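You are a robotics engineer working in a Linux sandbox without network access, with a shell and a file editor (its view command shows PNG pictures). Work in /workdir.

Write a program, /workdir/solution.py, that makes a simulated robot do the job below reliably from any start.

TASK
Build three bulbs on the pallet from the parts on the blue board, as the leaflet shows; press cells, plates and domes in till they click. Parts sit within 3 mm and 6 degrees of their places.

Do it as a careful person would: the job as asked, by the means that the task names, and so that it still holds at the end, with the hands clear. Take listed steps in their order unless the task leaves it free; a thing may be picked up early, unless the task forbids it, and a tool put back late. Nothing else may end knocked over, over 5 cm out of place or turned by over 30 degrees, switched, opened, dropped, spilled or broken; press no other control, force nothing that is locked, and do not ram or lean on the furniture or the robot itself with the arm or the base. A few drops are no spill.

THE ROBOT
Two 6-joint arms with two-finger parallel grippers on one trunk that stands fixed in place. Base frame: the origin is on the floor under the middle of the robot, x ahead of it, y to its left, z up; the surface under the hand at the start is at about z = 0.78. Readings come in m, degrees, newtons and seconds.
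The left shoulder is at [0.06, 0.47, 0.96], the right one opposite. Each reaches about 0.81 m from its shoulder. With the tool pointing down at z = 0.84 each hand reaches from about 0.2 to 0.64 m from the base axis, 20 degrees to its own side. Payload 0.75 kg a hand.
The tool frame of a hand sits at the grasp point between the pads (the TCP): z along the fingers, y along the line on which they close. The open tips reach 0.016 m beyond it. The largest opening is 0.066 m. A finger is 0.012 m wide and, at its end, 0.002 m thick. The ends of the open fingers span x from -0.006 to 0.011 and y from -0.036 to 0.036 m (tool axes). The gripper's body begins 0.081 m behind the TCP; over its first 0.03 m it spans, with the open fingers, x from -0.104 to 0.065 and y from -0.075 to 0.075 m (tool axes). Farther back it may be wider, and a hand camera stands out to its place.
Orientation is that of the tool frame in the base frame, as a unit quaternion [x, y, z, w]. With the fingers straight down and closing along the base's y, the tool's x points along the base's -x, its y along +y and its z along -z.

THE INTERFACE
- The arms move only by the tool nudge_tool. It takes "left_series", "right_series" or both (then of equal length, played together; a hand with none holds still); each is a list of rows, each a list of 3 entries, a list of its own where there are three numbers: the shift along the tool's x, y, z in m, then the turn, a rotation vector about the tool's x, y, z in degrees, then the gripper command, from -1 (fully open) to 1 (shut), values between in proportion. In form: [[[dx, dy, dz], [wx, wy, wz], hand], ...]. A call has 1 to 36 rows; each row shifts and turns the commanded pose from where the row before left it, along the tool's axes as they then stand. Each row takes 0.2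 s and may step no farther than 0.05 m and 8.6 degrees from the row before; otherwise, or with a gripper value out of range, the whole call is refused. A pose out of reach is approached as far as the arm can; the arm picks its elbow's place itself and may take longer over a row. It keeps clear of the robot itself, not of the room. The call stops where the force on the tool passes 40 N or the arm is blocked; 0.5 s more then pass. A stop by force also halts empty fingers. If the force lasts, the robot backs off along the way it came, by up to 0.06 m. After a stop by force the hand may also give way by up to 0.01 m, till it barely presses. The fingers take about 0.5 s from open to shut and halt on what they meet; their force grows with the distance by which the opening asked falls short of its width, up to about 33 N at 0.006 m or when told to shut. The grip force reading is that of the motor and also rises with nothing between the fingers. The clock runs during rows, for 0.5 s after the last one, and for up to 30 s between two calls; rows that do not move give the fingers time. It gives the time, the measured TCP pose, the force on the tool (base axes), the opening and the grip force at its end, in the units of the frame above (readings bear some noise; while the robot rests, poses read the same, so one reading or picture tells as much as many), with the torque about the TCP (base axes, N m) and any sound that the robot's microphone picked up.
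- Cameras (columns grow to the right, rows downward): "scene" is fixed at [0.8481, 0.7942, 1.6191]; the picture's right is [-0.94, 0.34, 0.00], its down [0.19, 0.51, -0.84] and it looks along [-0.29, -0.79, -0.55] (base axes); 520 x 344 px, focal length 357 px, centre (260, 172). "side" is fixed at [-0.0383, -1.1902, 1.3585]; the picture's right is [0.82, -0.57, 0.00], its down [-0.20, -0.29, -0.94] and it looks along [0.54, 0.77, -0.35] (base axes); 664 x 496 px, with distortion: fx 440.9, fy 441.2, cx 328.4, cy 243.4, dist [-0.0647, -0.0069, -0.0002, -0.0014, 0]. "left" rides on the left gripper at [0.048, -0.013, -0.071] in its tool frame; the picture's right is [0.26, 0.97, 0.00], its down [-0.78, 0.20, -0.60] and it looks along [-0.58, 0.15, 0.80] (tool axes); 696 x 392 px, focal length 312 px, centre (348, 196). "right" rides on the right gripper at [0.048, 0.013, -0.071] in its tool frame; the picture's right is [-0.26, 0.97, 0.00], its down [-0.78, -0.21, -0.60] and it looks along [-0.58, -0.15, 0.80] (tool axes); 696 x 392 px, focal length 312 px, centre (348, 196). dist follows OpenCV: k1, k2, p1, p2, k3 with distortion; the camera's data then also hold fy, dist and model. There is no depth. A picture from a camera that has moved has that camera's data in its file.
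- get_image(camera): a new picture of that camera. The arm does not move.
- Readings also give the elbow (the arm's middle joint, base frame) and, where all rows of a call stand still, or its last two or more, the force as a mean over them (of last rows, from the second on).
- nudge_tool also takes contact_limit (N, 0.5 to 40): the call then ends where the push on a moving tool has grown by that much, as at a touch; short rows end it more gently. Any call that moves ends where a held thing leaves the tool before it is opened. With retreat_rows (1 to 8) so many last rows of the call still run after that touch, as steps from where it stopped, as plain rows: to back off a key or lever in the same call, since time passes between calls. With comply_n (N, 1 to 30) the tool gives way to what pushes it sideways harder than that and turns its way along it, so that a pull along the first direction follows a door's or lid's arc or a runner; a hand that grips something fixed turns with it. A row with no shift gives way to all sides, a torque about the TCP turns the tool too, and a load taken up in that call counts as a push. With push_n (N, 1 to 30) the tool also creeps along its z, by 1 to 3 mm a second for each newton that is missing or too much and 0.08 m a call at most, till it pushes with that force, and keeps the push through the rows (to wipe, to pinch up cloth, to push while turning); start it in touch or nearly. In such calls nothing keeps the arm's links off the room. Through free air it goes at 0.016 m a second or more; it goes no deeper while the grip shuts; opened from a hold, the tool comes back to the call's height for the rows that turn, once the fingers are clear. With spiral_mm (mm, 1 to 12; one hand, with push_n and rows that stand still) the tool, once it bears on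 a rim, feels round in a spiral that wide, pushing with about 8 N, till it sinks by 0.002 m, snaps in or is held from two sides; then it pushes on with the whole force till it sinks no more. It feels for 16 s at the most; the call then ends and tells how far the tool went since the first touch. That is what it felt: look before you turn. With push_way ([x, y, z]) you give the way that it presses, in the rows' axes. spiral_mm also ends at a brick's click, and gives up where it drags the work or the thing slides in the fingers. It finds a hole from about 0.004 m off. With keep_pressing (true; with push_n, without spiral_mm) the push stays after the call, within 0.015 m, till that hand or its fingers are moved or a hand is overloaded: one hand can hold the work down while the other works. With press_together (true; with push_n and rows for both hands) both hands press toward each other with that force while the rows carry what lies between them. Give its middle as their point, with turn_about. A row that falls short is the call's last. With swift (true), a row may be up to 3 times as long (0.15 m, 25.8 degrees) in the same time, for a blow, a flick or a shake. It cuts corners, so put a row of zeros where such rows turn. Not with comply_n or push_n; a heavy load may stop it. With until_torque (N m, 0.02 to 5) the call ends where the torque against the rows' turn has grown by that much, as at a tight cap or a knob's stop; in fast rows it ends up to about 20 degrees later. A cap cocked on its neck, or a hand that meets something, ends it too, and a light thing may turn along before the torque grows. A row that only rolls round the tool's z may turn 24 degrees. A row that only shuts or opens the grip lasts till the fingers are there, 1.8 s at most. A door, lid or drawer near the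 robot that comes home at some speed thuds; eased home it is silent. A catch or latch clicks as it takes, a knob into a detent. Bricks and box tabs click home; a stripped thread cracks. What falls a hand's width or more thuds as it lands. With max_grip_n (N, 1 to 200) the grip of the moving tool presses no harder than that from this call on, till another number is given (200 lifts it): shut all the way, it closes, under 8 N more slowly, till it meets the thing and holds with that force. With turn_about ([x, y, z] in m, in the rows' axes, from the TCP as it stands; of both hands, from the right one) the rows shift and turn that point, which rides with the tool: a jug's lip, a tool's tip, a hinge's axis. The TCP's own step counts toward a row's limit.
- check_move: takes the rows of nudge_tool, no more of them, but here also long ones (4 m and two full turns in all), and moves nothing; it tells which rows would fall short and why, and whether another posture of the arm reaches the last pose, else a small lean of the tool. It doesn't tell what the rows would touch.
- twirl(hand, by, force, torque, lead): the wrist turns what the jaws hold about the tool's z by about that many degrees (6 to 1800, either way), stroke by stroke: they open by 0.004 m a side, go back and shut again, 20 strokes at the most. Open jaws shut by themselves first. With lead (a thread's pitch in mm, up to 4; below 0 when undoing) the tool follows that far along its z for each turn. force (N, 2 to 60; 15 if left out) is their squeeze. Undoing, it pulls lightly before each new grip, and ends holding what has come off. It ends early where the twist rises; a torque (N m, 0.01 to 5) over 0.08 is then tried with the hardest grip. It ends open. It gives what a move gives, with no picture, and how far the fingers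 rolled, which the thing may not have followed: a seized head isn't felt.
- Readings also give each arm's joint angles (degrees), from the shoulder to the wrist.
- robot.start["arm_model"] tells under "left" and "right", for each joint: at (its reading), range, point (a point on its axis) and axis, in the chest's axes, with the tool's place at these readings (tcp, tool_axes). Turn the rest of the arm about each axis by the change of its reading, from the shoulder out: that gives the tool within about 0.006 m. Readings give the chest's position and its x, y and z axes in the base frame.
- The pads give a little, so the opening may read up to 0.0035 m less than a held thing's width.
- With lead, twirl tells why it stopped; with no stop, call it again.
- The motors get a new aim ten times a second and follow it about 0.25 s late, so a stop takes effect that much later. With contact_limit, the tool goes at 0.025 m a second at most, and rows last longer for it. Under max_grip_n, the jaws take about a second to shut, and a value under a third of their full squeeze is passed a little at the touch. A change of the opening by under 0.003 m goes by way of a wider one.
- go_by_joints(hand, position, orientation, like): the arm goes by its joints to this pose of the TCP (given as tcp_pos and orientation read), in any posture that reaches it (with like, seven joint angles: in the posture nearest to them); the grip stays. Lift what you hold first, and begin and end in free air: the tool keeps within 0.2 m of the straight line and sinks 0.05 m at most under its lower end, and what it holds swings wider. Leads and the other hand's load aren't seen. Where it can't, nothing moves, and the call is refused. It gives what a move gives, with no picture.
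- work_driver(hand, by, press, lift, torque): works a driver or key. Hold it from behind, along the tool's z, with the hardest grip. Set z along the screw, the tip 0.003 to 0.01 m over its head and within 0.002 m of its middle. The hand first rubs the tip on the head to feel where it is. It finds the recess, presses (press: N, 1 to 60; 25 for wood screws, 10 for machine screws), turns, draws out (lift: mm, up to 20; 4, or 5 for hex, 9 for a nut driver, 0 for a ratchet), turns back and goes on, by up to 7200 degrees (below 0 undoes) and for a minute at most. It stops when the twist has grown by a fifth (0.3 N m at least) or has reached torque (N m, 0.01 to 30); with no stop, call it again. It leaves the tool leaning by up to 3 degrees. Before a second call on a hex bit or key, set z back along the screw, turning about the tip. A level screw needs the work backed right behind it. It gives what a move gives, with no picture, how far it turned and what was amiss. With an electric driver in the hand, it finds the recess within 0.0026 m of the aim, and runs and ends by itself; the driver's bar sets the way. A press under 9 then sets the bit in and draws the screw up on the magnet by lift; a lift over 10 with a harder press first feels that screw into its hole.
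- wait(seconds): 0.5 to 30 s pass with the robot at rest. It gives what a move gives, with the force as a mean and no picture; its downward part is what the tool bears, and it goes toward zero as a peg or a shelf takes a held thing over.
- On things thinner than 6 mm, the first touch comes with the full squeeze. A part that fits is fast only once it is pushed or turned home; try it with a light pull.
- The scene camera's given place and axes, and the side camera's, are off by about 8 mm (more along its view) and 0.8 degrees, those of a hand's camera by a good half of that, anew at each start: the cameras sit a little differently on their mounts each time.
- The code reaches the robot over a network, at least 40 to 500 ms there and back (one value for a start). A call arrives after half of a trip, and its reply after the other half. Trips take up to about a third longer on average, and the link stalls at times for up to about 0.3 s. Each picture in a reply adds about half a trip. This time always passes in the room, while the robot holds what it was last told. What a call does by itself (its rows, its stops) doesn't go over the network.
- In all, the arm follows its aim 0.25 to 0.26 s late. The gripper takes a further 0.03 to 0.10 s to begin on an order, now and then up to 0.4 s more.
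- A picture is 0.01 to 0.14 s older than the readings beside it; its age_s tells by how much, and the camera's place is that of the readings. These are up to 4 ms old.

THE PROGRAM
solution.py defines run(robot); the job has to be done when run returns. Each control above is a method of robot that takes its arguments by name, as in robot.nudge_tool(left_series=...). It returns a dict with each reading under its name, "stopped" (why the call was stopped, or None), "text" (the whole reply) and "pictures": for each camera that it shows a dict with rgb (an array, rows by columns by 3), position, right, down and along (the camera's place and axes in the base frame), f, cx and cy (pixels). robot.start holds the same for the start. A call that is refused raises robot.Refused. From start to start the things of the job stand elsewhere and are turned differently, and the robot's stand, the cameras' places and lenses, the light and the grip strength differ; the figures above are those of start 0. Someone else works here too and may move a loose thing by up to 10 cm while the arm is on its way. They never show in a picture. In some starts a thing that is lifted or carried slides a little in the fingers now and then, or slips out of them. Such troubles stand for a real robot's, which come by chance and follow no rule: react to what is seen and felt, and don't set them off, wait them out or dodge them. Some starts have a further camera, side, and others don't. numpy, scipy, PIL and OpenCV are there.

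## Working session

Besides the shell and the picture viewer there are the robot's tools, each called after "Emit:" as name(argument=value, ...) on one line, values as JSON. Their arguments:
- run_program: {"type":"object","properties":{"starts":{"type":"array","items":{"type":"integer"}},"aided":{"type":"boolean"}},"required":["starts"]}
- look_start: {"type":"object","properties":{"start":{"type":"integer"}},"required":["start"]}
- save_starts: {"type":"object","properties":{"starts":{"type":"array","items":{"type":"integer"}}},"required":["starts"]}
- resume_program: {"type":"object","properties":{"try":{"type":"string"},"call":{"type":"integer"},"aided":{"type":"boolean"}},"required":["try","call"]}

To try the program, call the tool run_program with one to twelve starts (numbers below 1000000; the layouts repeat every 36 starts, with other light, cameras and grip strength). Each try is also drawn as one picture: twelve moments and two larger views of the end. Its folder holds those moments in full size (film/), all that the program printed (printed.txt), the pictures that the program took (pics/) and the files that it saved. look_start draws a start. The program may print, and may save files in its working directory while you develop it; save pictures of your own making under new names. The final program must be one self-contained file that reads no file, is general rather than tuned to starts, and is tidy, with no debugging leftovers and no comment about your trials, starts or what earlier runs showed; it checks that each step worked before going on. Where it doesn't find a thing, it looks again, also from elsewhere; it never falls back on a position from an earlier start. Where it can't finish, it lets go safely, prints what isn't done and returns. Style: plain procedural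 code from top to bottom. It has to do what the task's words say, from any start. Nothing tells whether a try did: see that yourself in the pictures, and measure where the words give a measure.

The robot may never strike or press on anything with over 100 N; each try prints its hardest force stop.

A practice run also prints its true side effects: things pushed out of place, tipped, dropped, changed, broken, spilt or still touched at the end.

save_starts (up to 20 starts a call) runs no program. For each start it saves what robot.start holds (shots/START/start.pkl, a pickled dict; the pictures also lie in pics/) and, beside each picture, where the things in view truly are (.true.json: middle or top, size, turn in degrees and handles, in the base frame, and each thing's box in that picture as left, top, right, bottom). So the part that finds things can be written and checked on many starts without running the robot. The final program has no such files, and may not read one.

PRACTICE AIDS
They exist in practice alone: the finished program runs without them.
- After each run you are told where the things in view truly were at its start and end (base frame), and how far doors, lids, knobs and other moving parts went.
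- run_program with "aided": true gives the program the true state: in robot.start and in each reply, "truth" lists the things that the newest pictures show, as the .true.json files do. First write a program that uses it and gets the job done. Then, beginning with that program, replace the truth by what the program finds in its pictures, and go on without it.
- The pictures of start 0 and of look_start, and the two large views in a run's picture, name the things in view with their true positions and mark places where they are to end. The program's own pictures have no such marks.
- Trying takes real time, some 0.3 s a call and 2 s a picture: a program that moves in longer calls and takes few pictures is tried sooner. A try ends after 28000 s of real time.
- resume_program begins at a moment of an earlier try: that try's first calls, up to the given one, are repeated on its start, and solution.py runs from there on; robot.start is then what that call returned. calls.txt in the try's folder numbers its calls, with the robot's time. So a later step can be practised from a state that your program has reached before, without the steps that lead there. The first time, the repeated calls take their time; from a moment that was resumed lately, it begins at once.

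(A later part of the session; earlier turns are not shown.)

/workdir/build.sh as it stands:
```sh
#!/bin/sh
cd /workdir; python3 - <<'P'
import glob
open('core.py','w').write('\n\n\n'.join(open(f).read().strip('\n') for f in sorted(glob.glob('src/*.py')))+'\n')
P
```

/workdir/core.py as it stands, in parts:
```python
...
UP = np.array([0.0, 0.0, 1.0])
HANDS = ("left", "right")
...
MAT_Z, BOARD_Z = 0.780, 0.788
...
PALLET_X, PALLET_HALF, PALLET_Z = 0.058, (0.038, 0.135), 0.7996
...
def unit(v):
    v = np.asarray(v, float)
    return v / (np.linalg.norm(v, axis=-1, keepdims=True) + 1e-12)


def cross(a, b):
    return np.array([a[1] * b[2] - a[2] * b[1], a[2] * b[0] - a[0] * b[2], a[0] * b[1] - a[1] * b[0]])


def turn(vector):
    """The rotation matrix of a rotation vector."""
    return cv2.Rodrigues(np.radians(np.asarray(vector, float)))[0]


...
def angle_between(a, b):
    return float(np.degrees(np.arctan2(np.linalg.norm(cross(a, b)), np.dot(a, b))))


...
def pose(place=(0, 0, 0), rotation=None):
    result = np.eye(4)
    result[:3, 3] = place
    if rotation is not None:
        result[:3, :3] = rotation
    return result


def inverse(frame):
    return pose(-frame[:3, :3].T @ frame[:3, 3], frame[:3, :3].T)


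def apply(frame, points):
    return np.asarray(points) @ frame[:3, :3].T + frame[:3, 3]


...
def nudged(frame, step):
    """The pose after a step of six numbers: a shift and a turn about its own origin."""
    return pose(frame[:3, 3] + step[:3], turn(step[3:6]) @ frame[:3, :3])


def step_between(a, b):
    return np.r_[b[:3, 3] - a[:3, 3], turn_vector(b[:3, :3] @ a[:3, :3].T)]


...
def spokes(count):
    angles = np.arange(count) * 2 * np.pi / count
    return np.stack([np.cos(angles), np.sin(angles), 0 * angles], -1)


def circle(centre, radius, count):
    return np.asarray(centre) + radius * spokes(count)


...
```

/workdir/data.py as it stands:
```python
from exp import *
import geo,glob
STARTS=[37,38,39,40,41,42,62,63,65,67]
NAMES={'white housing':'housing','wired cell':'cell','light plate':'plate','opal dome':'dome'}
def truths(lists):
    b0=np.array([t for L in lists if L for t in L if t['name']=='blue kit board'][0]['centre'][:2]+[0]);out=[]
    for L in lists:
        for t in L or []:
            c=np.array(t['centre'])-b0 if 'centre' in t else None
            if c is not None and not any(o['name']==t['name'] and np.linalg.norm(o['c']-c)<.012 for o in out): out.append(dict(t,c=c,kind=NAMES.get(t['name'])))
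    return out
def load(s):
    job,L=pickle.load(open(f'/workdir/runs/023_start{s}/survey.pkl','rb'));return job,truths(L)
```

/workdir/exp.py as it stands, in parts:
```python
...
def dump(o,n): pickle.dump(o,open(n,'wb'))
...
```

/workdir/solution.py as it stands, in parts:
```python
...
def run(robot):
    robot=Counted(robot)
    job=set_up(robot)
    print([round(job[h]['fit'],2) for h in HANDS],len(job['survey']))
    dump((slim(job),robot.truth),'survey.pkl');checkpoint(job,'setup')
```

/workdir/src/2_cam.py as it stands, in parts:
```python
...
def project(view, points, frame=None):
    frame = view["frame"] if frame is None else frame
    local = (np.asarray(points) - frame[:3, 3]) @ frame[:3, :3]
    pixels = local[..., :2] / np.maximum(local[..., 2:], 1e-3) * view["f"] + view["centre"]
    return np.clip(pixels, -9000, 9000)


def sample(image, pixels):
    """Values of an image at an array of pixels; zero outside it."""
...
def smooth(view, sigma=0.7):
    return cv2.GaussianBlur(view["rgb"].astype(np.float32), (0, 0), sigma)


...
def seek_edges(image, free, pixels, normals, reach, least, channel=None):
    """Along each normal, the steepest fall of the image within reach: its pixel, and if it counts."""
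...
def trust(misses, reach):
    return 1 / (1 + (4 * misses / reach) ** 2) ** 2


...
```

View /workdir/v/a.png

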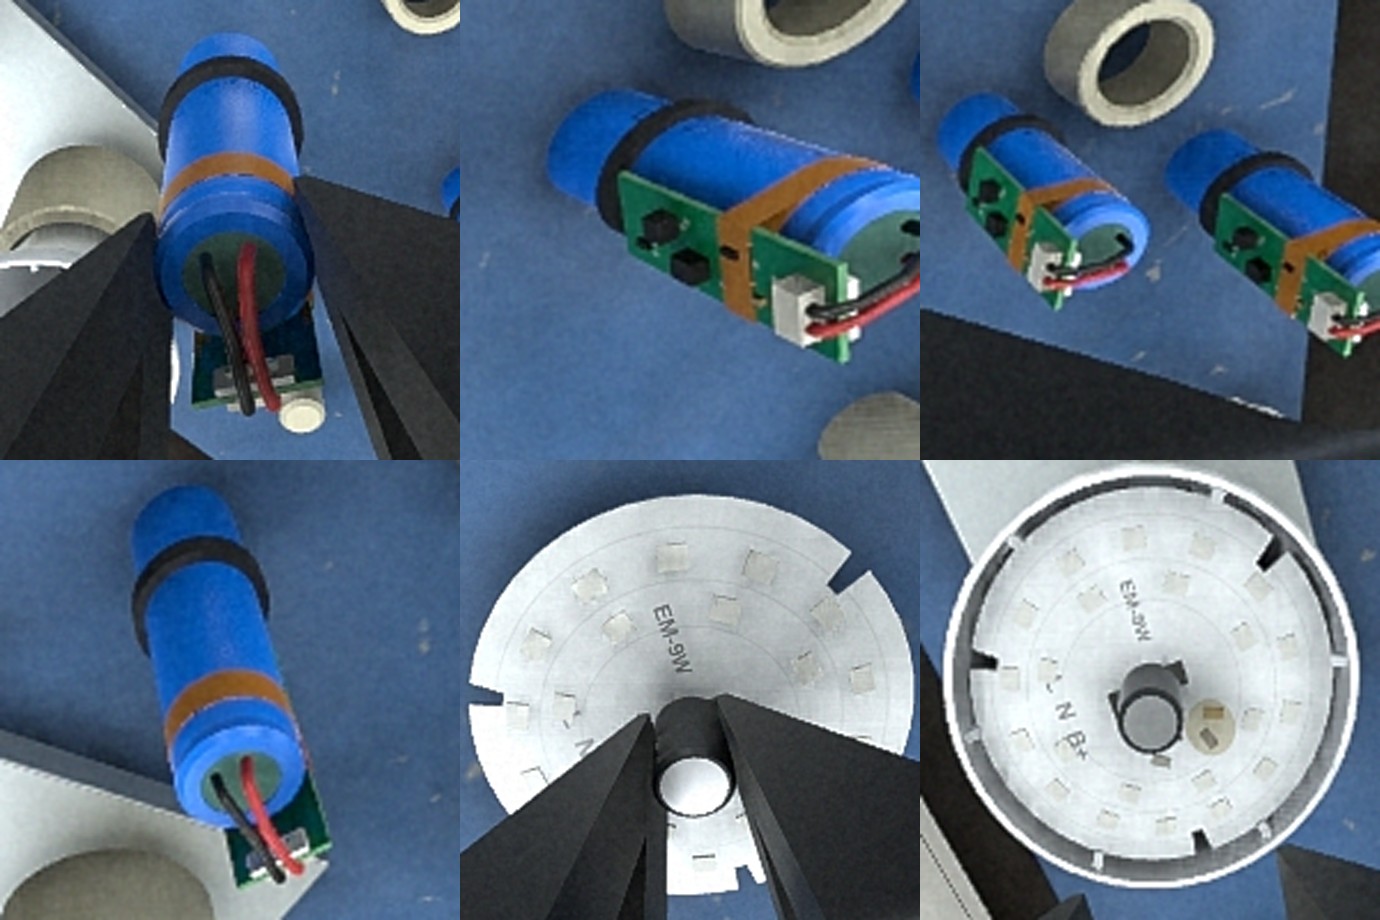

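```bash
cd /workdir && cat > src/3_parts.py <<'E'
# ---------------------------------------------------------------- the parts' shapes

KINDS = ("housing", "cell", "plate", "dome")

# Each part is a turned body: its (radius, height) from the foot up, in mm.
PROFILES = {
    "housing": [(12, 0), (12, 7), (16, 7.1), (17.5, 20), (20, 33), (24, 46), (30, 59), (32.5, 66), (33.4, 72)],
    "cell": [(9.2, 0), (9.2, 16.9), (11, 17), (11, 22), (9.2, 22.1), (9.2, 64), (8.2, 65)],
    "plate": [(30, 0), (30, 1.5), (5.3, 1.6), (5.3, 15)],
    "dome": [(30.5, 0), (30.5, 2), (33.3, 2.1), (33.3, 7), (32.6, 13), (30.6, 19), (27.6, 25), (23.5, 30),
             (18.4, 34), (12.7, 37.3), (6.5, 39.2), (1, 40)]}
# Further edges on them: radius, height, the way in which the part's colour fades, the way they face.
MARKS = {
    "housing": [(33.4, 72, 1, 0, 0, 1), (31.6, 72, -1, 0, 0, 1)],
    "cell": [(11, 17, 0, 1, 1, 0), (9.2, 22.1, 1, -1, 1, 0), (9.2, 50, 0, 1, 1, 0), (9.2, 57, 0, -1, 1, 0)],
    "plate": [(5.3, 1.6, -1, 1, 1, 0)],
    "dome": []}
# The heights at which a part's outline has another colour than the part.
OFF_COLOUR = {"housing": [], "cell": [(16.5, 22.5), (49.5, 57.5)], "plate": [(1.55, 16)], "dome": []}


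def build_shape(kind):
    corners = np.array([(0, 0)] + PROFILES[kind] + [(0, PROFILES[kind][-1][1])], float) / 1000
    runs = np.diff(corners, axis=0)
    normals = unit(runs[:, ::-1] * [1, -1])
    sides = [np.r_[start + share * run, normal] for start, run, normal in zip(corners, runs, normals)
             for count in [int(run[1] / 0.0025)] for share in (np.arange(count) + 0.5) / max(count, 1)]
    return {"corners": corners[1:-1], "normals": normals, "sides": np.array(sides), "height": corners[-1, 1],
            "radius": corners[:, 0].max(), "middle": UP * corners[-1, 1] / 2,
            "discs": np.r_[corners[1:-1], np.array(sides)[:, :2]],
            "marks": np.array(MARKS[kind], float).reshape(-1, 6) * [0.001, 0.001, 1, 1, 1, 1]}


SHAPES = {kind: build_shape(kind) for kind in KINDS}


def revolved(pairs, ways):
    """Points or directions from their (outward, upward) parts and level outward ways."""
    return pairs[..., :1] * ways + pairs[..., 1:2] * UP


def outline(kind, eye):
    """The edges of a part as seen from a point in its own frame: points on them, and there
    the normals of the planes through edge and eye, on the side where the part's colour fades."""
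    shape = SHAPES[kind]
    ways = spokes(60 if shape["radius"] > 0.02 else 28)
    rings = revolved(shape["corners"][:, None], ways)
    below, above = [revolved(normals[:, None], ways) for normals in (shape["normals"][:-1], shape["normals"][1:])]
    lower, upper = [((eye - rings) * faces).sum(-1, keepdims=True) for faces in (below, above)]
    turning = (lower * upper < 0)[..., 0]
    sides = shape["sides"]
    cosines = (sides[:, 0] - sides[:, 3] / sides[:, 2] * (eye[2] - sides[:, 1])) / (np.hypot(*eye[:2]) + 1e-9)
    sides, swing = sides[abs(cosines) < 1], np.arccos(cosines[abs(cosines) < 1])
    angles = np.arctan2(eye[1], eye[0]) + np.r_[swing, -swing]
    sides, grazed = np.r_[sides, sides], np.stack([np.cos(angles), np.sin(angles), 0 * angles], -1)
    points = np.r_[rings[turning], revolved(sides[:, :2], grazed)]
    planes = np.r_[(abs(upper) * below + abs(lower) * above)[turning], revolved(sides[:, 2:], grazed)]
    keep = ~covered(shape, points, eye, behind=True)
    for low, high in OFF_COLOUR[kind]:
        keep &= (points[:, 2] < low / 1000) | (points[:, 2] > high / 1000)
    marks, fading, facing = [revolved(shape["marks"][:, None, k:k + 2], ways).reshape(-1, 3) for k in (0, 2, 4)]
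    across = unit(np.cross(eye - marks, np.cross(UP, marks)))
    across *= np.sign((across * fading).sum(1, keepdims=True))
    shown = ((unit(eye - marks) * facing).sum(1) > 0.15) & ~covered(shape, marks, eye, behind=False)
    return np.r_[points[keep], marks[shown]], np.r_[unit(planes[keep]), across[shown]]


def covered(shape, points, eye, behind):
    """Which lines of sight pass through the body before these points, or also behind them."""
    rays = eye - points
    shares = (shape["discs"][:, 1] - points[:, 2:]) / np.where(abs(rays[:, 2:]) < 1e-6, 1e-6, rays[:, 2:])
    radii = np.hypot(points[:, :1] + shares * rays[:, :1], points[:, 1:2] + shares * rays[:, 1:2])
    return ((radii < shape["discs"][:, 0] - 0.0003) & (behind | (shares > 1e-3)) & (shares < 1)).any(1)


def surface(kind, count=16):
    """Points all over a part, in its own frame."""
    return revolved(SHAPES[kind]["discs"][:, None], spokes(count)).reshape(-1, 3)


def middle(part):
    return apply(part["pose"], SHAPES[part["kind"]]["middle"])


def tilt(frame):
    return angle_between(frame[:3, 2], UP)


# ---------------------------------------------------------------- fitting parts to pictures

def board_colour(views):
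    """The colour of the board in one camera: the measure for its other colours."""
    xs, ys = np.meshgrid(np.linspace(-0.11, 0.11, 30), np.linspace(-0.37, 0.37, 90))
    grid = np.stack([xs, ys, np.full_like(xs, BOARD_Z)], -1)
    colours = [sample(view["rgb"], project(view, grid))[sample(view["free"], project(view, grid)) > 0]
               for view in views]
    return np.median(np.vstack(colours), axis=0)


def add_colours(view, board):
    """Keep the picture in shares of the board's colour, and how white and how cell-blue it is."""
    view["shares"] = shares = (smooth(view) / board).astype(np.float32)
    view["white"] = 0.25 * shares[..., 0] + 0.16 * shares[..., 2]
    view["blue"] = shares[..., 2] - shares[..., 0]


def edge_evidence(kind, place, pivot, view, reach):
    """For each point of a part's outline in a picture: by how many pixels it misses an edge,
    whether there is one, and how the miss grows as the part shifts and turns about the pivot."""
    frame = view["frame"]
    points, planes = outline(kind, apply(inverse(place), frame[:3, 3]))
    points, planes = apply(place, points), planes @ place[:3, :3].T
    pixels, depths = project(view, points), (points - frame[:3, 3]) @ frame[:3, 2]
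    flat = planes @ frame[:3, :2]
    normals = unit(flat)
    seen = (sample(view["free"], pixels + 2 * normals) * sample(view["free"], pixels - 2 * normals) > 0) & (depths > 0.03)
    if not seen.any():
        return np.zeros(0), np.zeros(0, bool), np.zeros((0, 6))
    points, planes, pixels, normals = points[seen], planes[seen], pixels[seen], normals[seen]
    image = view["blue" if kind == "cell" else "white"]
    edges, found = seek_edges(image, view["free"], pixels, normals, reach, 0.1 if kind == "cell" else 0.04)
    gains = view["f"] / depths[seen] / np.linalg.norm(flat[seen], axis=1)
    return (((pixels - edges) * normals).sum(1), found,
            gains[:, None] * np.c_[planes, np.radians(np.cross(points - apply(place, pivot), planes))])


def fit_part(kind, guess, views, reaches, sizes=(0.01, 0.01, 0.01, 15, 15, 15), pivot=None):
    """Move a part from a guess, which is good to about these sizes, onto the edges in the pictures.
    Gives the part, with the number of outline points in view and the share that lie on edges."""
    pivot = SHAPES[kind]["middle"] if pivot is None else pivot
    start = guess @ pose(pivot)
    current, stiffness = start, 1 / np.array(sizes, float) ** 2
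    for reach in reaches:
        place = current @ pose(-pivot)
        misses, found, jacobian = [np.concatenate(column) for column in
                                   zip(*[edge_evidence(kind, place, pivot, view, reach) for view in views])]
        weights = found * trust(misses, 1.5 * reach) / max(1.0, reach / 3) ** 2
        normal = np.diag(stiffness) + jacobian.T @ (weights[:, None] * jacobian)
        pull = stiffness * step_between(current, start) - jacobian.T @ (weights * misses)
        current = nudged(current, np.linalg.solve(normal, pull))
    return {"kind": kind, "pose": current @ pose(-pivot), "seen": len(misses),
            "support": float((found * np.exp(-(misses / 1.2) ** 2)).sum() / max(len(misses), 1)),
            "spread": np.sqrt(np.diag(np.linalg.inv(normal)))}


def views_of(views, place, radius=0.03):
    """The pictures that show some of the surroundings of a place, those that show most first."""
    ring = circle(place, radius, 12)
    shown = [sample(view["free"], project(view, ring)).mean() / np.linalg.norm(view["frame"][:3, 3] - place)
             for view in views]
    return [views[k] for k in np.argsort(shown)[::-1] if shown[k] > 0.5]
E
./build.sh; cat >> data.py <<'E'
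def colours(job):
    for h in HANDS:
        V=[v for v in job['survey'] if v['hand']==h];b=job[h]['board']=board_colour(V)
        for v in V: add_colours(v,b)
def draw(v,parts,s=3,crop=None,r=.055):
    im=cv2.resize(v['rgb'],None,fx=s,fy=s,interpolation=cv2.INTER_CUBIC)
    for p in parts:
        P,_=outline(p['kind'],apply(inverse(p['pose']),v['frame'][:3,3]))
        for u in (project(v,apply(p['pose'],P))+.5)*s-.5: cv2.circle(im,tuple(int(round(a)) for a in u),1,(255,0,0),-1)
    if crop is not None:
        u=project(v,crop)*s;R=int(r*v['f']/((crop-v['frame'][:3,3])@v['frame'][:3,2])*s)
        im=cv2.resize(cv2.getRectSubPix(im,(2*R,2*R),(float(u[0]),float(u[1]))),(340,340),interpolation=cv2.INTER_AREA)
    return im
def from_truth(t,V):
    k=t['kind'];best=None;m=SHAPES[k]['middle'] if k!='cell' else UP*.037
    VV=views_of(V,t['c'])
    for a in (np.arange(0,360,30) if t['tilt']>3 else [0]):
        R=turn([0,0,a])@turn([0,t['tilt'],0]);p=fit_part(k,pose(t['c']-R@m,R),VV,(8,5,3,2,2))
        if best is None or p['support']>best['support']: best=p
    return best,VV
E
cat > t.py <<'E'
from data import *
import time
A=[]
for s in STARTS:
    job,T=load(s);colours(job)
    for t in T:
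        if t['kind']:
            t0=time.time();p,VV=from_truth(t,job['survey']);A.append((s,t,p))
            c=apply(p['pose'],SHAPES[t['kind']]['middle'] if t['kind']!='cell' else UP*.037)
            if s in(40,62): print(s,t['kind'],len(VV),p['seen'],'%.2f'%p['support'],((c-t['c'])*1000).round(1),t['tilt'],'%.1f'%tilt(p['pose']),(p['spread']*[1e3,1e3,1e3,1,1,1]).round(1),'%.2fs'%(time.time()-t0))
dump(A,'fits.pkl')
for k in KINDS: print(k,np.sort([p['support'] for s,t,p in A if t['kind']==k]).round(2))
E
python3 t.py
```

```text
40 housing 7 727 0.72 [-0.3  0.2  1. ] 73 72.8 [ 0.1  0.1  0.1 11.3  8.8  4.4] 0.39s
40 housing 8 892 0.82 [ 0.3 -0.2  1.4] 73 73.3 [ 0.1  0.1  0.2  0.6 14.4  4.3] 0.42s
40 housing 4 640 0.80 [0.3 0.6 0.2] 0 1.0 [ 0.1  0.1  0.2  0.2  0.3 15. ] 0.02s
40 cell 9 540 0.58 [1.  0.8 1.9] 0 0.5 [ 0.1  0.1  0.2  0.2  0.2 15. ] 0.03s
40 plate 2 150 0.88 [ 0.3  0.1 -0.1] 16 16.6 [ 0.2  0.2  0.4  4.3  0.7 14.4] 0.08s
40 dome 7 447 0.77 [-0.9  0.3  1.8] 0 3.8 [ 0.3  0.2  0.1  1.4  1.2 15. ] 0.02s
40 cell 6 623 0.56 [ 0.8 -0.5  1.8] 42 41.4 [ 0.2  0.1  0.3  9.7  2.4 11.2] 0.26s
40 plate 3 206 0.88 [ 0.2 -0.1  0.5] 0 0.4 [ 0.1  0.1  0.2  0.5  0.7 15. ] 0.01s
40 dome 5 236 0.92 [0.4 0.7 0.9] 9 7.8 [ 0.2  0.2  0.2  2.1  1.2 14.9] 0.19s
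40 cell 5 260 0.49 [1.1 1.3 0.2] 0 1.1 [ 0.2  0.2  0.5  0.3  0.4 15. ] 0.02s
40 plate 3 123 0.90 [-0.1  0.3  1.9] 0 0.3 [ 0.2  0.3  0.7  1.   1.5 15. ] 0.01s
40 dome 7 463 0.86 [-0.2  1.   2.1] 0 4.1 [ 0.2  0.2  0.2  0.7  1.3 15. ] 0.02s
62 housing 13 1865 0.75 [ 0.  -0.2  0.7] 0 0.4 [ 0.1  0.   0.1  0.1  0.1 15. ] 0.08s
62 housing 9 919 0.75 [-0.1  0.5  0.8] 81 80.1 [ 0.1  0.1  0.2 13.2  6.6  2.6] 0.62s
62 housing 7 1130 0.78 [0.2 0.3 0.4] 0 0.9 [ 0.1  0.1  0.1  0.2  0.2 15. ] 0.03s
62 cell 5 419 0.63 [-0.9  1.4 -0.5] 93 90.6 [ 0.1  0.2  0.3  2.3 14.8  0.3] 0.21s
62 plate 5 348 0.84 [-0.3  0.3  0.2] 12 12.3 [ 0.1  0.1  0.1  3.1  1.  14.7] 0.18s
62 dome 5 386 0.88 [-1.   0.6  1.8] 0 3.7 [ 0.3  0.3  0.3  1.4  1.2 15. ] 0.02s
62 cell 5 304 0.63 [-0.6 -0.1  1.2] 0 0.7 [ 0.1  0.1  0.3  0.3  0.3 15. ] 0.02s
62 plate 7 419 0.90 [ 0.1 -0.2  0.3] 20 20.6 [ 0.1  0.1  0.2  3.7  3.8 14. ] 0.25s
62 dome 6 401 0.78 [-0.3  0.4  1.7] 0 2.3 [ 0.3  0.2  0.2  1.1  1.4 15. ] 0.02s
62 cell 3 190 0.52 [-0.3 -2.2 -1.7] 0 1.5 [ 0.1  0.4  0.7  0.3  0.5 15. ] 0.01s
62 plate 6 343 0.92 [ 0.3 -0.5 -0. ] 17 17.1 [ 0.1  0.1  0.2  4.3  1.1 14.3] 0.21s
62 dome 3 213 0.78 [-0.4  2.2  2.7] 0 6.3 [ 0.4  0.6  0.4  2.   2.2 14.9] 0.01s
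housing [0.62 0.66 0.67 0.72 0.72 0.72 0.72 0.73 0.74 0.75 0.75 0.75 0.76 0.76 0.77 0.77 0.78 0.78 0.78 0.78 0.79 0.79 0.79 0.8  0.8  0.8  0.81 0.82 0.83 0.84]
cell [0.48 0.49 0.5  0.51 0.52 0.54 0.55 0.56 0.56 0.57 0.58 0.58 0.58 0.58 0.6  0.61 0.61 0.63 0.63 0.63 0.64 0.64 0.65 0.67 0.68 0.69 0.7  0.7  0.74 0.75]
plate [0.81 0.82 0.84 0.84 0.84 0.85 0.85 0.86 0.87 0.87 0.87 0.88 0.88 0.88 0.88 0.88 0.88 0.88 0.89 0.89 0.89 0.89 0.9  0.9  0.9  0.91 0.92 0.92 0.93 0.93]
dome [0.75 0.75 0.75 0.76 0.77 0.77 0.78 0.78 0.78 0.79 0.82 0.85 0.85 0.86 0.86 0.87 0.88 0.88 0.88 0.88 0.89 0.9  0.9  0.91 0.92 0.92 0.92 0.94 0.94 0.95]
```

```bash
cd /workdir && cat > t.py <<'E'
from data import *
import core,sys
A=pickle.load(open('fits.pkl','rb'));J={}
for s in STARTS: J[s]=load(s)[0];colours(J[s])
def residuals(kind,place,view,reach=3):
    fr=view['frame'];P,M=outline(kind,apply(inverse(place),fr[:3,3]));W,N=apply(place,P),M@place[:3,:3].T
    px=project(view,W);d=(W-fr[:3,3])@fr[:3,2];fl=N@fr[:3,:2];n=unit(fl)
    e,f=seek_edges(view['blue' if kind=='cell' else 'white'],view['free'],px,n,reach,.2 if kind=='cell' else .15)
    f&=(sample(view['free'],px+2*n)*sample(view['free'],px-2*n)>0)
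    mm=-((px-e)*n).sum(1)/(view['f']/d/np.linalg.norm(fl,axis=1))*1000
    r=np.hypot(P[:,0],P[:,1]);return np.c_[r*1000,P[:,2]*1000,(M[:,:2]*P[:,:2]).sum(1)/r,M[:,2],mm][f]
for k in sys.argv[1:]:
    R=[]
    for s,t,p in A:
        if t['kind']!=k: continue
        VV=views_of(J[s]['survey'],t['c'])
        if t['tilt']==0:
            z=t['foot_top_z'][0];p=fit_part(k,pose([*p['pose'][:2,3],z]),VV,(3,2,2),sizes=(.01,.01,1e-5,.01,.01,.01))
        else: p=fit_part(k,p['pose'],VV,(3,2,2))
        R+=[residuals(k,p['pose'],v) for v in VV]
    R=np.vstack(R);print(k)
    for key in sorted({(round(h,1),round(r,1)) for r,h in R[:,:2]}):
        q=R[(abs(R[:,1]-key[0])<.051)&(abs(R[:,0]-key[1])<.051)]
        if len(q)<40: continue
        if q[:,3].std()>.2:
            w=np.ones(len(q))
            for i in range(6): x=np.linalg.lstsq(q[:,2:4]*w[:,None],q[:,4]*w)[0];w=1/(1+((q[:,2:4]@x-q[:,4])/.5)**2)
            print('  corner h,r',key,len(q),'dr,dh',x.round(2))
        else: print('  h,r',key,len(q),'n',q[:,2:4].mean(0).round(2),'res %.2f'%np.median(q[:,4]))
E
python3 t.py housing dome plate cell
```

```text
housing
  corner h,r (np.float64(0.0), np.float64(12.0)) 1589 dr,dh [-0.19 -0.14]
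  h,r (np.float64(1.8), np.float64(12.0)) 67 n [1. 0.] res 0.35
  corner h,r (np.float64(7.1), np.float64(16.0)) 1777 dr,dh [-0.42  1.65]
  h,r (np.float64(8.4), np.float64(16.2)) 220 n [ 0.99 -0.12] res -0.47
  h,r (np.float64(11.0), np.float64(16.4)) 223 n [ 0.99 -0.12] res -0.36
  h,r (np.float64(11.0), np.float64(16.5)) 223 n [ 0.99 -0.12] res -0.36
  h,r (np.float64(13.6), np.float64(16.7)) 221 n [ 0.99 -0.12] res -0.38
  h,r (np.float64(13.6), np.float64(16.8)) 221 n [ 0.99 -0.12] res -0.38
  h,r (np.float64(16.1), np.float64(17.0)) 230 n [ 0.99 -0.12] res -0.35
  h,r (np.float64(16.1), np.float64(17.1)) 230 n [ 0.99 -0.12] res -0.35
  h,r (np.float64(18.7), np.float64(17.3)) 225 n [ 0.99 -0.12] res -0.33
  h,r (np.float64(18.7), np.float64(17.4)) 225 n [ 0.99 -0.12] res -0.33
  h,r (np.float64(20.0), np.float64(17.5)) 172 n [ 0.99 -0.15] res -0.28
  h,r (np.float64(21.3), np.float64(17.8)) 238 n [ 0.98 -0.19] res -0.33
  h,r (np.float64(23.9), np.float64(18.2)) 239 n [ 0.98 -0.19] res -0.37
  h,r (np.float64(23.9), np.float64(18.3)) 239 n [ 0.98 -0.19] res -0.37
  h,r (np.float64(26.5), np.float64(18.8)) 237 n [ 0.98 -0.19] res -0.36
  h,r (np.float64(29.1), np.float64(19.2)) 230 n [ 0.98 -0.19] res -0.29
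  h,r (np.float64(29.1), np.float64(19.3)) 230 n [ 0.98 -0.19] res -0.29
  h,r (np.float64(31.7), np.float64(19.7)) 230 n [ 0.98 -0.19] res -0.12
  h,r (np.float64(31.7), np.float64(19.8)) 230 n [ 0.98 -0.19] res -0.12
  h,r (np.float64(33.0), np.float64(20.0)) 225 n [ 0.97 -0.24] res -0.07
  h,r (np.float64(34.3), np.float64(20.4)) 225 n [ 0.96 -0.29] res -0.10
  h,r (np.float64(36.9), np.float64(21.2)) 238 n [ 0.96 -0.29] res -0.25
  h,r (np.float64(39.5), np.float64(22.0)) 232 n [ 0.96 -0.29] res -0.31
  h,r (np.float64(42.1), np.float64(22.8)) 216 n [ 0.96 -0.29] res -0.20
  h,r (np.float64(44.7), np.float64(23.6)) 165 n [ 0.96 -0.29] res -0.09
  h,r (np.float64(46.0), np.float64(24.0)) 193 n [ 0.93 -0.36] res -0.03
  h,r (np.float64(47.3), np.float64(24.6)) 163 n [ 0.91 -0.42] res -0.09
  h,r (np.float64(49.9), np.float64(25.8)) 200 n [ 0.91 -0.42] res -0.27
  h,r (np.float64(52.5), np.float64(27.0)) 207 n [ 0.91 -0.42] res -0.36
  h,r (np.float64(55.1), np.float64(28.2)) 216 n [ 0.91 -0.42] res -0.39
  h,r (np.float64(57.7), np.float64(29.4)) 221 n [ 0.91 -0.42] res -0.38
  h,r (np.float64(59.0), np.float64(30.0)) 279 n [ 0.93 -0.38] res -0.22
  h,r (np.float64(60.8), np.float64(30.6)) 260 n [ 0.94 -0.34] res 0.05
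  h,r (np.float64(64.2), np.float64(31.9)) 256 n [ 0.94 -0.34] res 0.28
  h,r (np.float64(66.0), np.float64(32.5)) 631 n [ 0.97 -0.24] res 0.39
  h,r (np.float64(67.5), np.float64(32.7)) 264 n [ 0.99 -0.15] res 0.64
  h,r (np.float64(70.5), np.float64(33.2)) 257 n [ 0.99 -0.15] res 0.61
  corner h,r (np.float64(72.0), np.float64(31.6)) 2867 dr,dh [0.02 0.01]
  corner h,r (np.float64(72.0), np.float64(33.4)) 8728 dr,dh [ 0.37 -0.13]
dome
  h,r (np.float64(0.0), np.float64(30.5)) 222 n [ 0.51 -0.85] res 0.02
  corner h,r (np.float64(2.1), np.float64(33.3)) 2396 dr,dh [0.32 0.24]
  h,r (np.float64(4.6), np.float64(33.3)) 246 n [1. 0.] res 0.51
  h,r (np.float64(7.0), np.float64(33.3)) 450 n [1.   0.06] res 0.48
  h,r (np.float64(8.5), np.float64(33.1)) 242 n [0.99 0.12] res 0.56
  h,r (np.float64(11.5), np.float64(32.8)) 241 n [0.99 0.12] res 0.55
  h,r (np.float64(13.0), np.float64(32.6)) 846 n [0.97 0.22] res 0.36
  h,r (np.float64(14.5), np.float64(32.1)) 231 n [0.95 0.32] res 0.57
  h,r (np.float64(17.5), np.float64(31.1)) 231 n [0.95 0.32] res 0.60
  h,r (np.float64(19.0), np.float64(30.6)) 663 n [0.92 0.38] res 0.47
  h,r (np.float64(20.5), np.float64(29.8)) 195 n [0.89 0.45] res 0.53
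  h,r (np.float64(20.5), np.float64(29.9)) 195 n [0.89 0.45] res 0.53
  h,r (np.float64(23.5), np.float64(28.4)) 194 n [0.89 0.45] res 0.45
  h,r (np.float64(25.0), np.float64(27.6)) 946 n [0.84 0.54] res 0.24
  h,r (np.float64(27.5), np.float64(25.6)) 124 n [0.77 0.63] res 0.39
  h,r (np.float64(30.0), np.float64(23.5)) 534 n [0.71 0.71] res 0.15
  h,r (np.float64(32.0), np.float64(20.9)) 60 n [0.62 0.79] res 0.16
  h,r (np.float64(32.0), np.float64(21.0)) 60 n [0.62 0.79] res 0.16
  h,r (np.float64(34.0), np.float64(18.4)) 210 n [0.57 0.82] res -0.01
  h,r (np.float64(37.3), np.float64(12.7)) 192 n [0.41 0.91] res 0.53
  h,r (np.float64(39.2), np.float64(6.5)) 40 n [0.24 0.97] res -0.24
plate
  corner h,r (np.float64(0.0), np.float64(30.0)) 2727 dr,dh [0.23 0.67]
  corner h,r (np.float64(1.5), np.float64(30.0)) 3397 dr,dh [ 0.22 -0.18]
  h,r (np.float64(1.6), np.float64(5.3)) 2522 n [-0.86  0.46] res -0.01
cell
  corner h,r (np.float64(0.0), np.float64(9.2)) 1479 dr,dh [-0.49 -0.64]
  h,r (np.float64(1.4), np.float64(9.2)) 171 n [1. 0.] res -0.11
  h,r (np.float64(4.2), np.float64(9.2)) 153 n [1. 0.] res -0.05
  h,r (np.float64(7.0), np.float64(9.2)) 135 n [1. 0.] res -0.01
  h,r (np.float64(9.9), np.float64(9.2)) 111 n [1. 0.] res -0.02
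  h,r (np.float64(12.7), np.float64(9.2)) 58 n [1. 0.] res -0.17
  corner h,r (np.float64(17.0), np.float64(11.0)) 865 dr,dh [-0.58  1.72]
  corner h,r (np.float64(22.1), np.float64(9.2)) 918 dr,dh [-0.54  0.55]
  h,r (np.float64(26.0), np.float64(9.2)) 55 n [1. 0.] res -0.17
  h,r (np.float64(28.6), np.float64(9.2)) 100 n [1. 0.] res -0.08
  h,r (np.float64(31.3), np.float64(9.2)) 126 n [1. 0.] res -0.05
  h,r (np.float64(33.9), np.float64(9.2)) 142 n [1. 0.] res -0.02
  h,r (np.float64(36.5), np.float64(9.2)) 152 n [1. 0.] res 0.02
  h,r (np.float64(39.1), np.float64(9.2)) 144 n [1. 0.] res 0.12
  h,r (np.float64(41.7), np.float64(9.2)) 131 n [1. 0.] res 0.08
  h,r (np.float64(44.4), np.float64(9.2)) 127 n [1. 0.] res -0.09
  h,r (np.float64(47.0), np.float64(9.2)) 136 n [1. 0.] res -0.20
  corner h,r (np.float64(50.0), np.float64(9.2)) 1135 dr,dh [0.2  0.24]
  corner h,r (np.float64(57.0), np.float64(9.2)) 1183 dr,dh [-0.41 -0.25]
  h,r (np.float64(60.1), np.float64(9.2)) 199 n [1. 0.] res -0.03
  h,r (np.float64(62.7), np.float64(9.2)) 196 n [1. 0.] res 0.03
  h,r (np.float64(64.0), np.float64(9.2)) 996 n [0.93 0.32] res 0.11
  h,r (np.float64(65.0), np.float64(8.2)) 286 n [0.31 0.92] res -0.96
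```

```bash
cd /workdir && python3 - <<'E'
s=open('src/3_parts.py').read()
a=s.index('PROFILES = {');b=s.index('def build_shape')
s=s[:a]+'''PROFILES = {
    "housing": [(11.8, 0), (11.9, 8.3), (15.5, 8.5), (17, 20), (18.4, 27), (19.8, 33), (21.6, 39.5), (23.8, 46),
                (26.5, 52.5), (29.6, 59), (32.1, 64.5), (33.2, 67.5), (33.6, 71.9)],
    "cell": [(8.9, 0), (9.2, 0.6), (9.2, 18.2), (10.7, 18.3), (10.7, 22.4), (9.2, 22.5), (9.2, 63.8), (8.2, 64.6)],
    "plate": [(30.1, 0.4), (30.1, 1.4), (5.3, 1.6), (5.3, 15)],
    "dome": [(30.5, 0), (30.5, 2.2), (33.4, 2.3), (33.6, 7), (32.9, 13), (30.9, 19), (27.8, 25), (23.6, 30),
             (18.4, 34.1), (12.8, 37.4), (6.5, 39.3), (1, 40)]}
# Further edges on them: radius, height, the way in which the part's colour fades, the way they face.
MARKS = {
    "housing": [(33.6, 71.9, 1, 0, 0, 1), (31.6, 71.9, -1, 0, 0, 1)],
    "cell": [(10.7, 18.3, 0, 1, 1, 0), (9, 22.5, 1, -1, 1, 0), (9.3, 50.1, 0, 1, 1, 0), (9, 56.8, 0, -1, 1, 0)],
    "plate": [(5.3, 1.6, -1, 1, 1, 0)],
    "dome": []}
# The heights at which a part's outline has another colour than the part.
OFF_COLOUR = {"housing": [], "cell": [(17, 23.5), (49.5, 57.5)], "plate": [(1.55, 16)], "dome": []}
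# The share of a part's outline that lies on edges in good pictures.
USUAL_SUPPORT = {"housing": 0.78, "cell": 0.62, "plate": 0.88, "dome": 0.86}


'''+s[b:]
s+='''

# ---------------------------------------------------------------- finding parts

WORK_AREA = ((-0.19, 0.235), (-0.49, 0.49))


def part_colour(view, kind):
    """The mask of the pixels that have the colour of such a part."""
    red, green, blue = np.moveaxis(view["shares"], 2, 0)
    if kind == "cell":
        return ((red < 0.6 * np.maximum(green, blue)) & (np.maximum(green, blue) > 0.3)).astype(np.float32)
    return ((view["white"] > 0.45) & (blue < 0.72 * red)).astype(np.float32)


def colour_share(views, masks, points):
    """For each point, the share of the pictures that show it in which it lies on the mask."""
    votes, seen = 0.0, 0.0
    for view, mask in zip(views, masks):
        pixels = project(view, points)
        free = sample(view["free"], pixels)
        votes, seen = votes + sample(mask, pixels) * free, seen + free
    return votes / (seen + 0.3)


def blobs(views, masks, heights, size, least, area):
    """The middles of patches of about this size that lie on the masks from all sides."""
    cell = 0.003
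    grid = np.stack(np.meshgrid(*[np.arange(*span, cell) for span in area], heights, indexing="ij"), -1)
    votes = (colour_share(views, masks, grid) ** 2).astype(np.float32)
    strength = cv2.GaussianBlur(votes, (0, 0), size / cell) - cv2.GaussianBlur(votes, (0, 0), 2 * size / cell)
    level, strength = strength.argmax(2), strength.max(2)
    peaks = np.argwhere((strength == ndimage.maximum_filter(strength, 7)) & (strength > least))
    return [grid[i, j, level[i, j]] for i, j in peaks]


def resting_poses(kind, spot):
    """Ways in which a part may stand or lie with its middle over a spot."""
    ways = {"housing": [(0, 0.822, 1), (180, 0.822, 1), (75, 0.807, 8)],
            "cell": [(0, 0.818, 1), (45, 0.81, 8), (90, 0.793, 8)],
            "plate": [(0, 0.801, 1), (155, 0.793, 3)],
            "dome": [(0, 0.808, 1), (180, 0.806, 1)]}[kind]
    return [pose([*spot[:2], height], turn([0, 0, yaw]) @ turn([0, lean, 0])) @ pose(-SHAPES[kind]["middle"])
            for lean, height, count in ways for yaw in np.arange(count) * 360 / count]


def merit(part):
    """How sure it is that a fitted part is there: about 1 for a real one."""
    return part["support"] / USUAL_SUPPORT[part["kind"]] * part["seen"] / (part["seen"] + 10)


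def is_resting(part):
    return MAT_Z - 0.007 < apply(part["pose"], surface(part["kind"]))[:, 2].min() < PALLET_Z + 0.012


def overlap(one, other):
    """Whether two parts would be in the same place."""
    reach = sum(0.006 if part["kind"] == "cell" else 0.02 for part in (one, other))
    return np.linalg.norm((middle(one) - middle(other))[:2]) < reach


def find_parts(views, kinds=KINDS, area=WORK_AREA):
    """All parts of these kinds that the pictures seem to show, the surest first."""
    found = []
    for group, heights, size, least in ((["housing", "plate", "dome"], (0.795, 0.81, 0.835), 0.015, 0.08),
                                        (["cell"], (0.792, 0.805, 0.82), 0.006, 0.1)):
        masks = [part_colour(view, group[0]) for view in views]
        for spot in blobs(views, masks, heights, size, least, area):
            near = views_of(views, spot)[:6]
            for kind in [kind for kind in group if kind in kinds and near]:
                rough = [fit_part(kind, guess, near[:4], (16, 12, 8, 5, 3)) for guess in resting_poses(kind, spot)]
                for part in sorted(rough, key=merit)[-2:]:
                    part = fit_part(kind, part["pose"], near, (5, 3, 2, 2))
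                    part["colour"] = colour_share(views, masks, apply(part["pose"], 0.9 * surface(kind))).mean()
                    if is_resting(part) and merit(part) > 0.3:
                        found.append(part)
    parts = []
    for part in sorted(found, key=merit, reverse=True):
        if not any(overlap(part, other) for other in parts):
            parts.append(part)
    return parts
'''
open('src/3_parts.py','w').write(s)
E
./build.sh; cat > t.py <<'E'
from data import *
import time,sys
from multiprocessing import Pool
def one(s):
    job,T=load(s);colours(job);t0=time.time();P=find_parts(job['survey']);o=['== %d %.0fs'%(s,time.time()-t0)];good=[];fal=[]
    T=[t for t in T if t['kind']];used=set()
    for p in P:
        c=apply(p['pose'],SHAPES[p['kind']]['middle'] if p['kind']!='cell' else UP*.037)
        i=min(range(len(T)),key=lambda i:np.linalg.norm(T[i]['c']-c));t=T[i];d=np.linalg.norm(t['c']-c)*1000;dt=tilt(p['pose'])-t['tilt']
        if t['kind']==p['kind'] and d<15:
            used.add(i);good.append((merit(p),p['colour']))
            if d>3 or abs(dt)>3 or merit(p)<.75: o.append('  off %s %s d%.1f tilt %d%+.1f merit %.2f col %.2f n%d'%(p['kind'],c.round(3),d,t['tilt'],dt,merit(p),p['colour'],p['seen']))
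        else: fal.append('%s%s t%d m%.2f c%.2f'%(p['kind'][0],c.round(2),tilt(p['pose']),merit(p),p['colour']))
    o+=['  MISS %s %s %d'%(t['kind'],t['c'],t['tilt']) for i,t in enumerate(T) if i not in used]
    o.append('  min merit, colour %s; false %d: %s'%(np.min(good,0).round(2),len(fal),'; '.join(fal[:3])));dump(P,'v/P%d.pkl'%s)
    return '\n'.join(o)
if __name__=='__main__':
    cv2.setNumThreads(1)
    for o in Pool(2).imap(one,STARTS): print(o)
E
OMP_NUM_THREADS=1 OPENBLAS_NUM_THREADS=1 python3 t.py
```

```text
== 37 18s
  off dome [ 0.044 -0.419  0.803] d3.4 tilt 0+4.1 merit 1.04 col 0.81 n109
  off plate [-0.055 -0.022  0.791] d13.1 tilt 17+146.5 merit 1.01 col 0.74 n265
  off plate [-0.055 -0.19   0.788] d12.9 tilt 11+158.9 merit 0.97 col 0.70 n273
  off dome [ 0.061 -0.21   0.817] d1.7 tilt 0+3.3 merit 0.90 col 0.96 n429
  MISS housing [0.062 0.21  0.824] 0
  MISS housing [0.15  0.283 0.805] 66
  MISS housing [-0.044  0.255  0.824] 0
  min merit, colour [0.9  0.48]; false 13: h[-0.19 -0.49  0.8 ] t82 m0.51 c0.18; p[ 0.06 -0.32  0.79] t173 m0.50 c0.94; p[ 0.2  -0.29  0.8 ] t39 m0.48 c0.37
== 38 20s
  off housing [0.061 0.422 0.803] d1.0 tilt 73+3.7 merit 1.09 col 0.83 n664
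  off plate [-0.07  -0.13   0.792] d12.5 tilt 0+179.7 merit 1.05 col 0.75 n231
  off dome [ 0.044 -0.421  0.802] d1.9 tilt 0+3.2 merit 1.03 col 0.91 n307
  off plate [-0.021  0.185  0.783] d12.1 tilt 0+179.4 merit 1.00 col 0.67 n354
  off cell [-0.108  0.365  0.828] d4.0 tilt 0+1.2 merit 1.00 col 0.53 n229
  MISS housing [-0.055  0.285  0.824] 0
  MISS plate [ 0.025 -0.177  0.801] 11
  min merit, colour [0.86 0.53]; false 15: p[ 0.06 -0.32  0.79] t170 m0.57 c0.96; p[ 0.06 -0.21  0.79] t171 m0.56 c0.95; p[-0.05 -0.33  0.79] t175 m0.54 c0.91
== 39 17s
  off plate [-0.07  -0.13   0.792] d12.3 tilt 0+179.6 merit 1.03 col 0.79 n222
  off dome [ 0.121 -0.371  0.806] d1.9 tilt 10-3.7 merit 1.02 col 0.95 n443
  off plate [-0.111  0.078  0.783] d12.1 tilt 0+179.0 merit 0.96 col 0.70 n140
  off dome [ 0.061 -0.21   0.816] d2.0 tilt 0+5.3 merit 0.91 col 0.95 n394
  MISS housing [0.062 0.21  0.824] 0
  MISS housing [0.111 0.304 0.824] 0
  MISS housing [-0.009  0.375  0.824] 0
  MISS cell [ 0.15  -0.154  0.813] 44
  MISS plate [-0.111 -0.23   0.799] 16
  min merit, colour [0.91 0.43]; false 12: h[-0.06 -0.33  0.83] t177 m0.73 c0.82; h[-0.19 -0.35  0.8 ] t78 m0.54 c0.21; p[ 0.06 -0.32  0.79] t171 m0.47 c0.94
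== 40 18s
  off plate [-0.07  -0.13   0.791] d12.8 tilt 0+179.7 merit 1.03 col 0.77 n155
  off dome [ 0.155 -0.345  0.802] d2.0 tilt 0+3.6 merit 1.02 col 0.94 n417
  off dome [ 0.059 -0.209  0.816] d3.1 tilt 0+11.5 merit 0.93 col 0.95 n399
  off cell [ 0.141 -0.026  0.805] d13.8 tilt 42+6.5 merit 0.37 col 0.46 n663
  MISS housing [-0.082  0.345  0.824] 0
  MISS plate [-0.104 -0.035  0.801] 16
  MISS plate [-0.012 -0.417  0.787] 0
  min merit, colour [0.37 0.39]; false 12: h[-0.05 -0.33  0.83] t175 m0.72 c0.72; p[ 0.06 -0.32  0.79] t171 m0.50 c0.95; p[0.2  0.38 0.8 ] t39 m0.49 c0.38
== 41 15s
  off plate [-0.023 -0.203  0.783] d12.0 tilt 0+179.0 merit 1.03 col 0.72 n235
  off housing [-0.011  0.417  0.805] d1.9 tilt 73+10.9 merit 0.75 col 0.81 n183
  off housing [0.156 0.396 0.803] d1.3 tilt 73+1.0 merit 0.67 col 0.91 n635
  MISS plate [-0.098 -0.035  0.802] 16
  MISS dome [-0.054 -0.413  0.802] 5
  MISS cell [-0.13   0.078  0.817] 0
  MISS plate [ 0.074 -0.209  0.805] 0
  min merit, colour [0.67 0.49]; false 12: h[-0.05 -0.41  0.83] t176 m1.10 c0.78; p[ 0.2  -0.48  0.8 ] t41 m0.52 c0.41; p[ 0.2  -0.27  0.8 ] t41 m0.50 c0.43
== 42 18s
  off plate [-0.07  -0.13   0.792] d12.2 tilt 0+179.8 merit 1.05 col 0.79 n241
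  MISS housing [0.134 0.379 0.816] 0
  MISS housing [-0.085  0.267  0.824] 0
  MISS plate [-0.094 -0.01   0.801] 12
  MISS plate [ 0.141 -0.277  0.792] 9
  min merit, colour [0.96 0.51]; false 19: h[-0.06 -0.33  0.83] t172 m0.81 c0.79; p[ 0.06 -0.21  0.79] t171 m0.61 c0.96; c[0.19 0.27 0.79] t92 m0.58 c0.48
== 62 18s
  off dome [ 0.16  -0.335  0.802] d1.9 tilt 0+3.1 merit 1.05 col 0.93 n386
  off plate [-0.051 -0.223  0.791] d13.2 tilt 17+146.0 merit 1.03 col 0.78 n253
  off dome [-0.009 -0.422  0.802] d2.6 tilt 0+5.2 merit 0.95 col 0.89 n212
  off dome [ 0.061 -0.322  0.816] d1.7 tilt 0+3.5 merit 0.93 col 0.95 n400
  off cell [-0.115  0.07   0.816] d14.0 tilt 0+5.7 merit 0.49 col 0.45 n247
  MISS housing [-0.053  0.256  0.824] 0
  MISS plate [-0.105 -0.104  0.8  ] 12
  MISS plate [ 0.039 -0.225  0.805] 20
  min merit, colour [0.49 0.45]; false 12: c[-0.06  0.41  0.79] t92 m0.67 c0.61; h[-0.06 -0.33  0.83] t177 m0.61 c0.60; p[ 0.06 -0.21  0.79] t172 m0.54 c0.92
== 63 18s
  off plate [-0.07  -0.035  0.791] d12.6 tilt 0+179.4 merit 1.01 col 0.72 n160
  off plate [-0.039 -0.149  0.788] d12.9 tilt 11+157.5 merit 1.01 col 0.66 n150
  off dome [ 0.059 -0.21   0.816] d3.0 tilt 0+10.6 merit 0.89 col 0.90 n209
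  off cell [-0.132  0.096  0.823] d6.6 tilt 0+1.1 merit 0.81 col 0.34 n91
  off cell [-0.134  0.108  0.82 ] d15.0 tilt 0+38.8 merit 0.40 col 0.14 n93
  MISS housing [-0.101  0.351  0.824] 0
  min merit, colour [0.4  0.14]; false 16: p[ 0.06 -0.32  0.79] t171 m0.65 c0.94; h[-0.19 -0.14  0.81] t100 m0.59 c0.36; p[-0.06 -0.33  0.79] t170 m0.53 c0.92
== 65 17s
  off cell [0.03  0.424 0.796] d4.0 tilt 83+7.7 merit 1.25 col 0.40 n293
  off dome [-0.099 -0.374  0.81 ] d3.4 tilt 14-5.6 merit 1.01 col 0.81 n100
  off plate [-0.058 -0.21   0.792] d12.8 tilt 17+146.1 merit 1.00 col 0.70 n162
  off plate [-0.07  -0.035  0.792] d12.1 tilt 0+179.4 merit 0.93 col 0.63 n171
  off dome [ 0.06  -0.21   0.816] d2.2 tilt 0+7.3 merit 0.89 col 0.95 n406
  MISS housing [0.089 0.208 0.824] 0
  MISS housing [-0.057  0.219  0.824] 0
  min merit, colour [0.87 0.37]; false 15: h[-0.06 -0.33  0.83] t172 m0.82 c0.78; c[0.03 0.39 0.79] t88 m0.64 c0.39; h[-0.19 -0.13  0.81] t89 m0.55 c0.38
== 67 16s
  off plate [-0.07  -0.13   0.792] d12.2 tilt 0+179.9 merit 1.03 col 0.73 n203
  off plate [-0.07  -0.225  0.792] d11.8 tilt 0+179.9 merit 1.02 col 0.70 n161
  off housing [-0.05   0.421  0.803] d1.0 tilt 73+6.0 merit 1.00 col 0.86 n310
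  off dome [ 0.06  -0.21   0.816] d2.4 tilt 0+8.0 merit 0.90 col 0.93 n384
  off cell [-0.134 -0.15   0.824] d8.8 tilt 0+2.2 merit 0.60 col 0.43 n147
  MISS housing [-0.049  0.245  0.824] 0
  MISS plate [-0.031 -0.038  0.801] 11
  min merit, colour [0.6  0.38]; false 14: c[-0.13 -0.13  0.83] t4 m0.84 c0.47; p[-0.05 -0.33  0.79] t166 m0.62 c0.89; p[ 0.2  -0.43  0.81] t39 m0.54 c0.35
```

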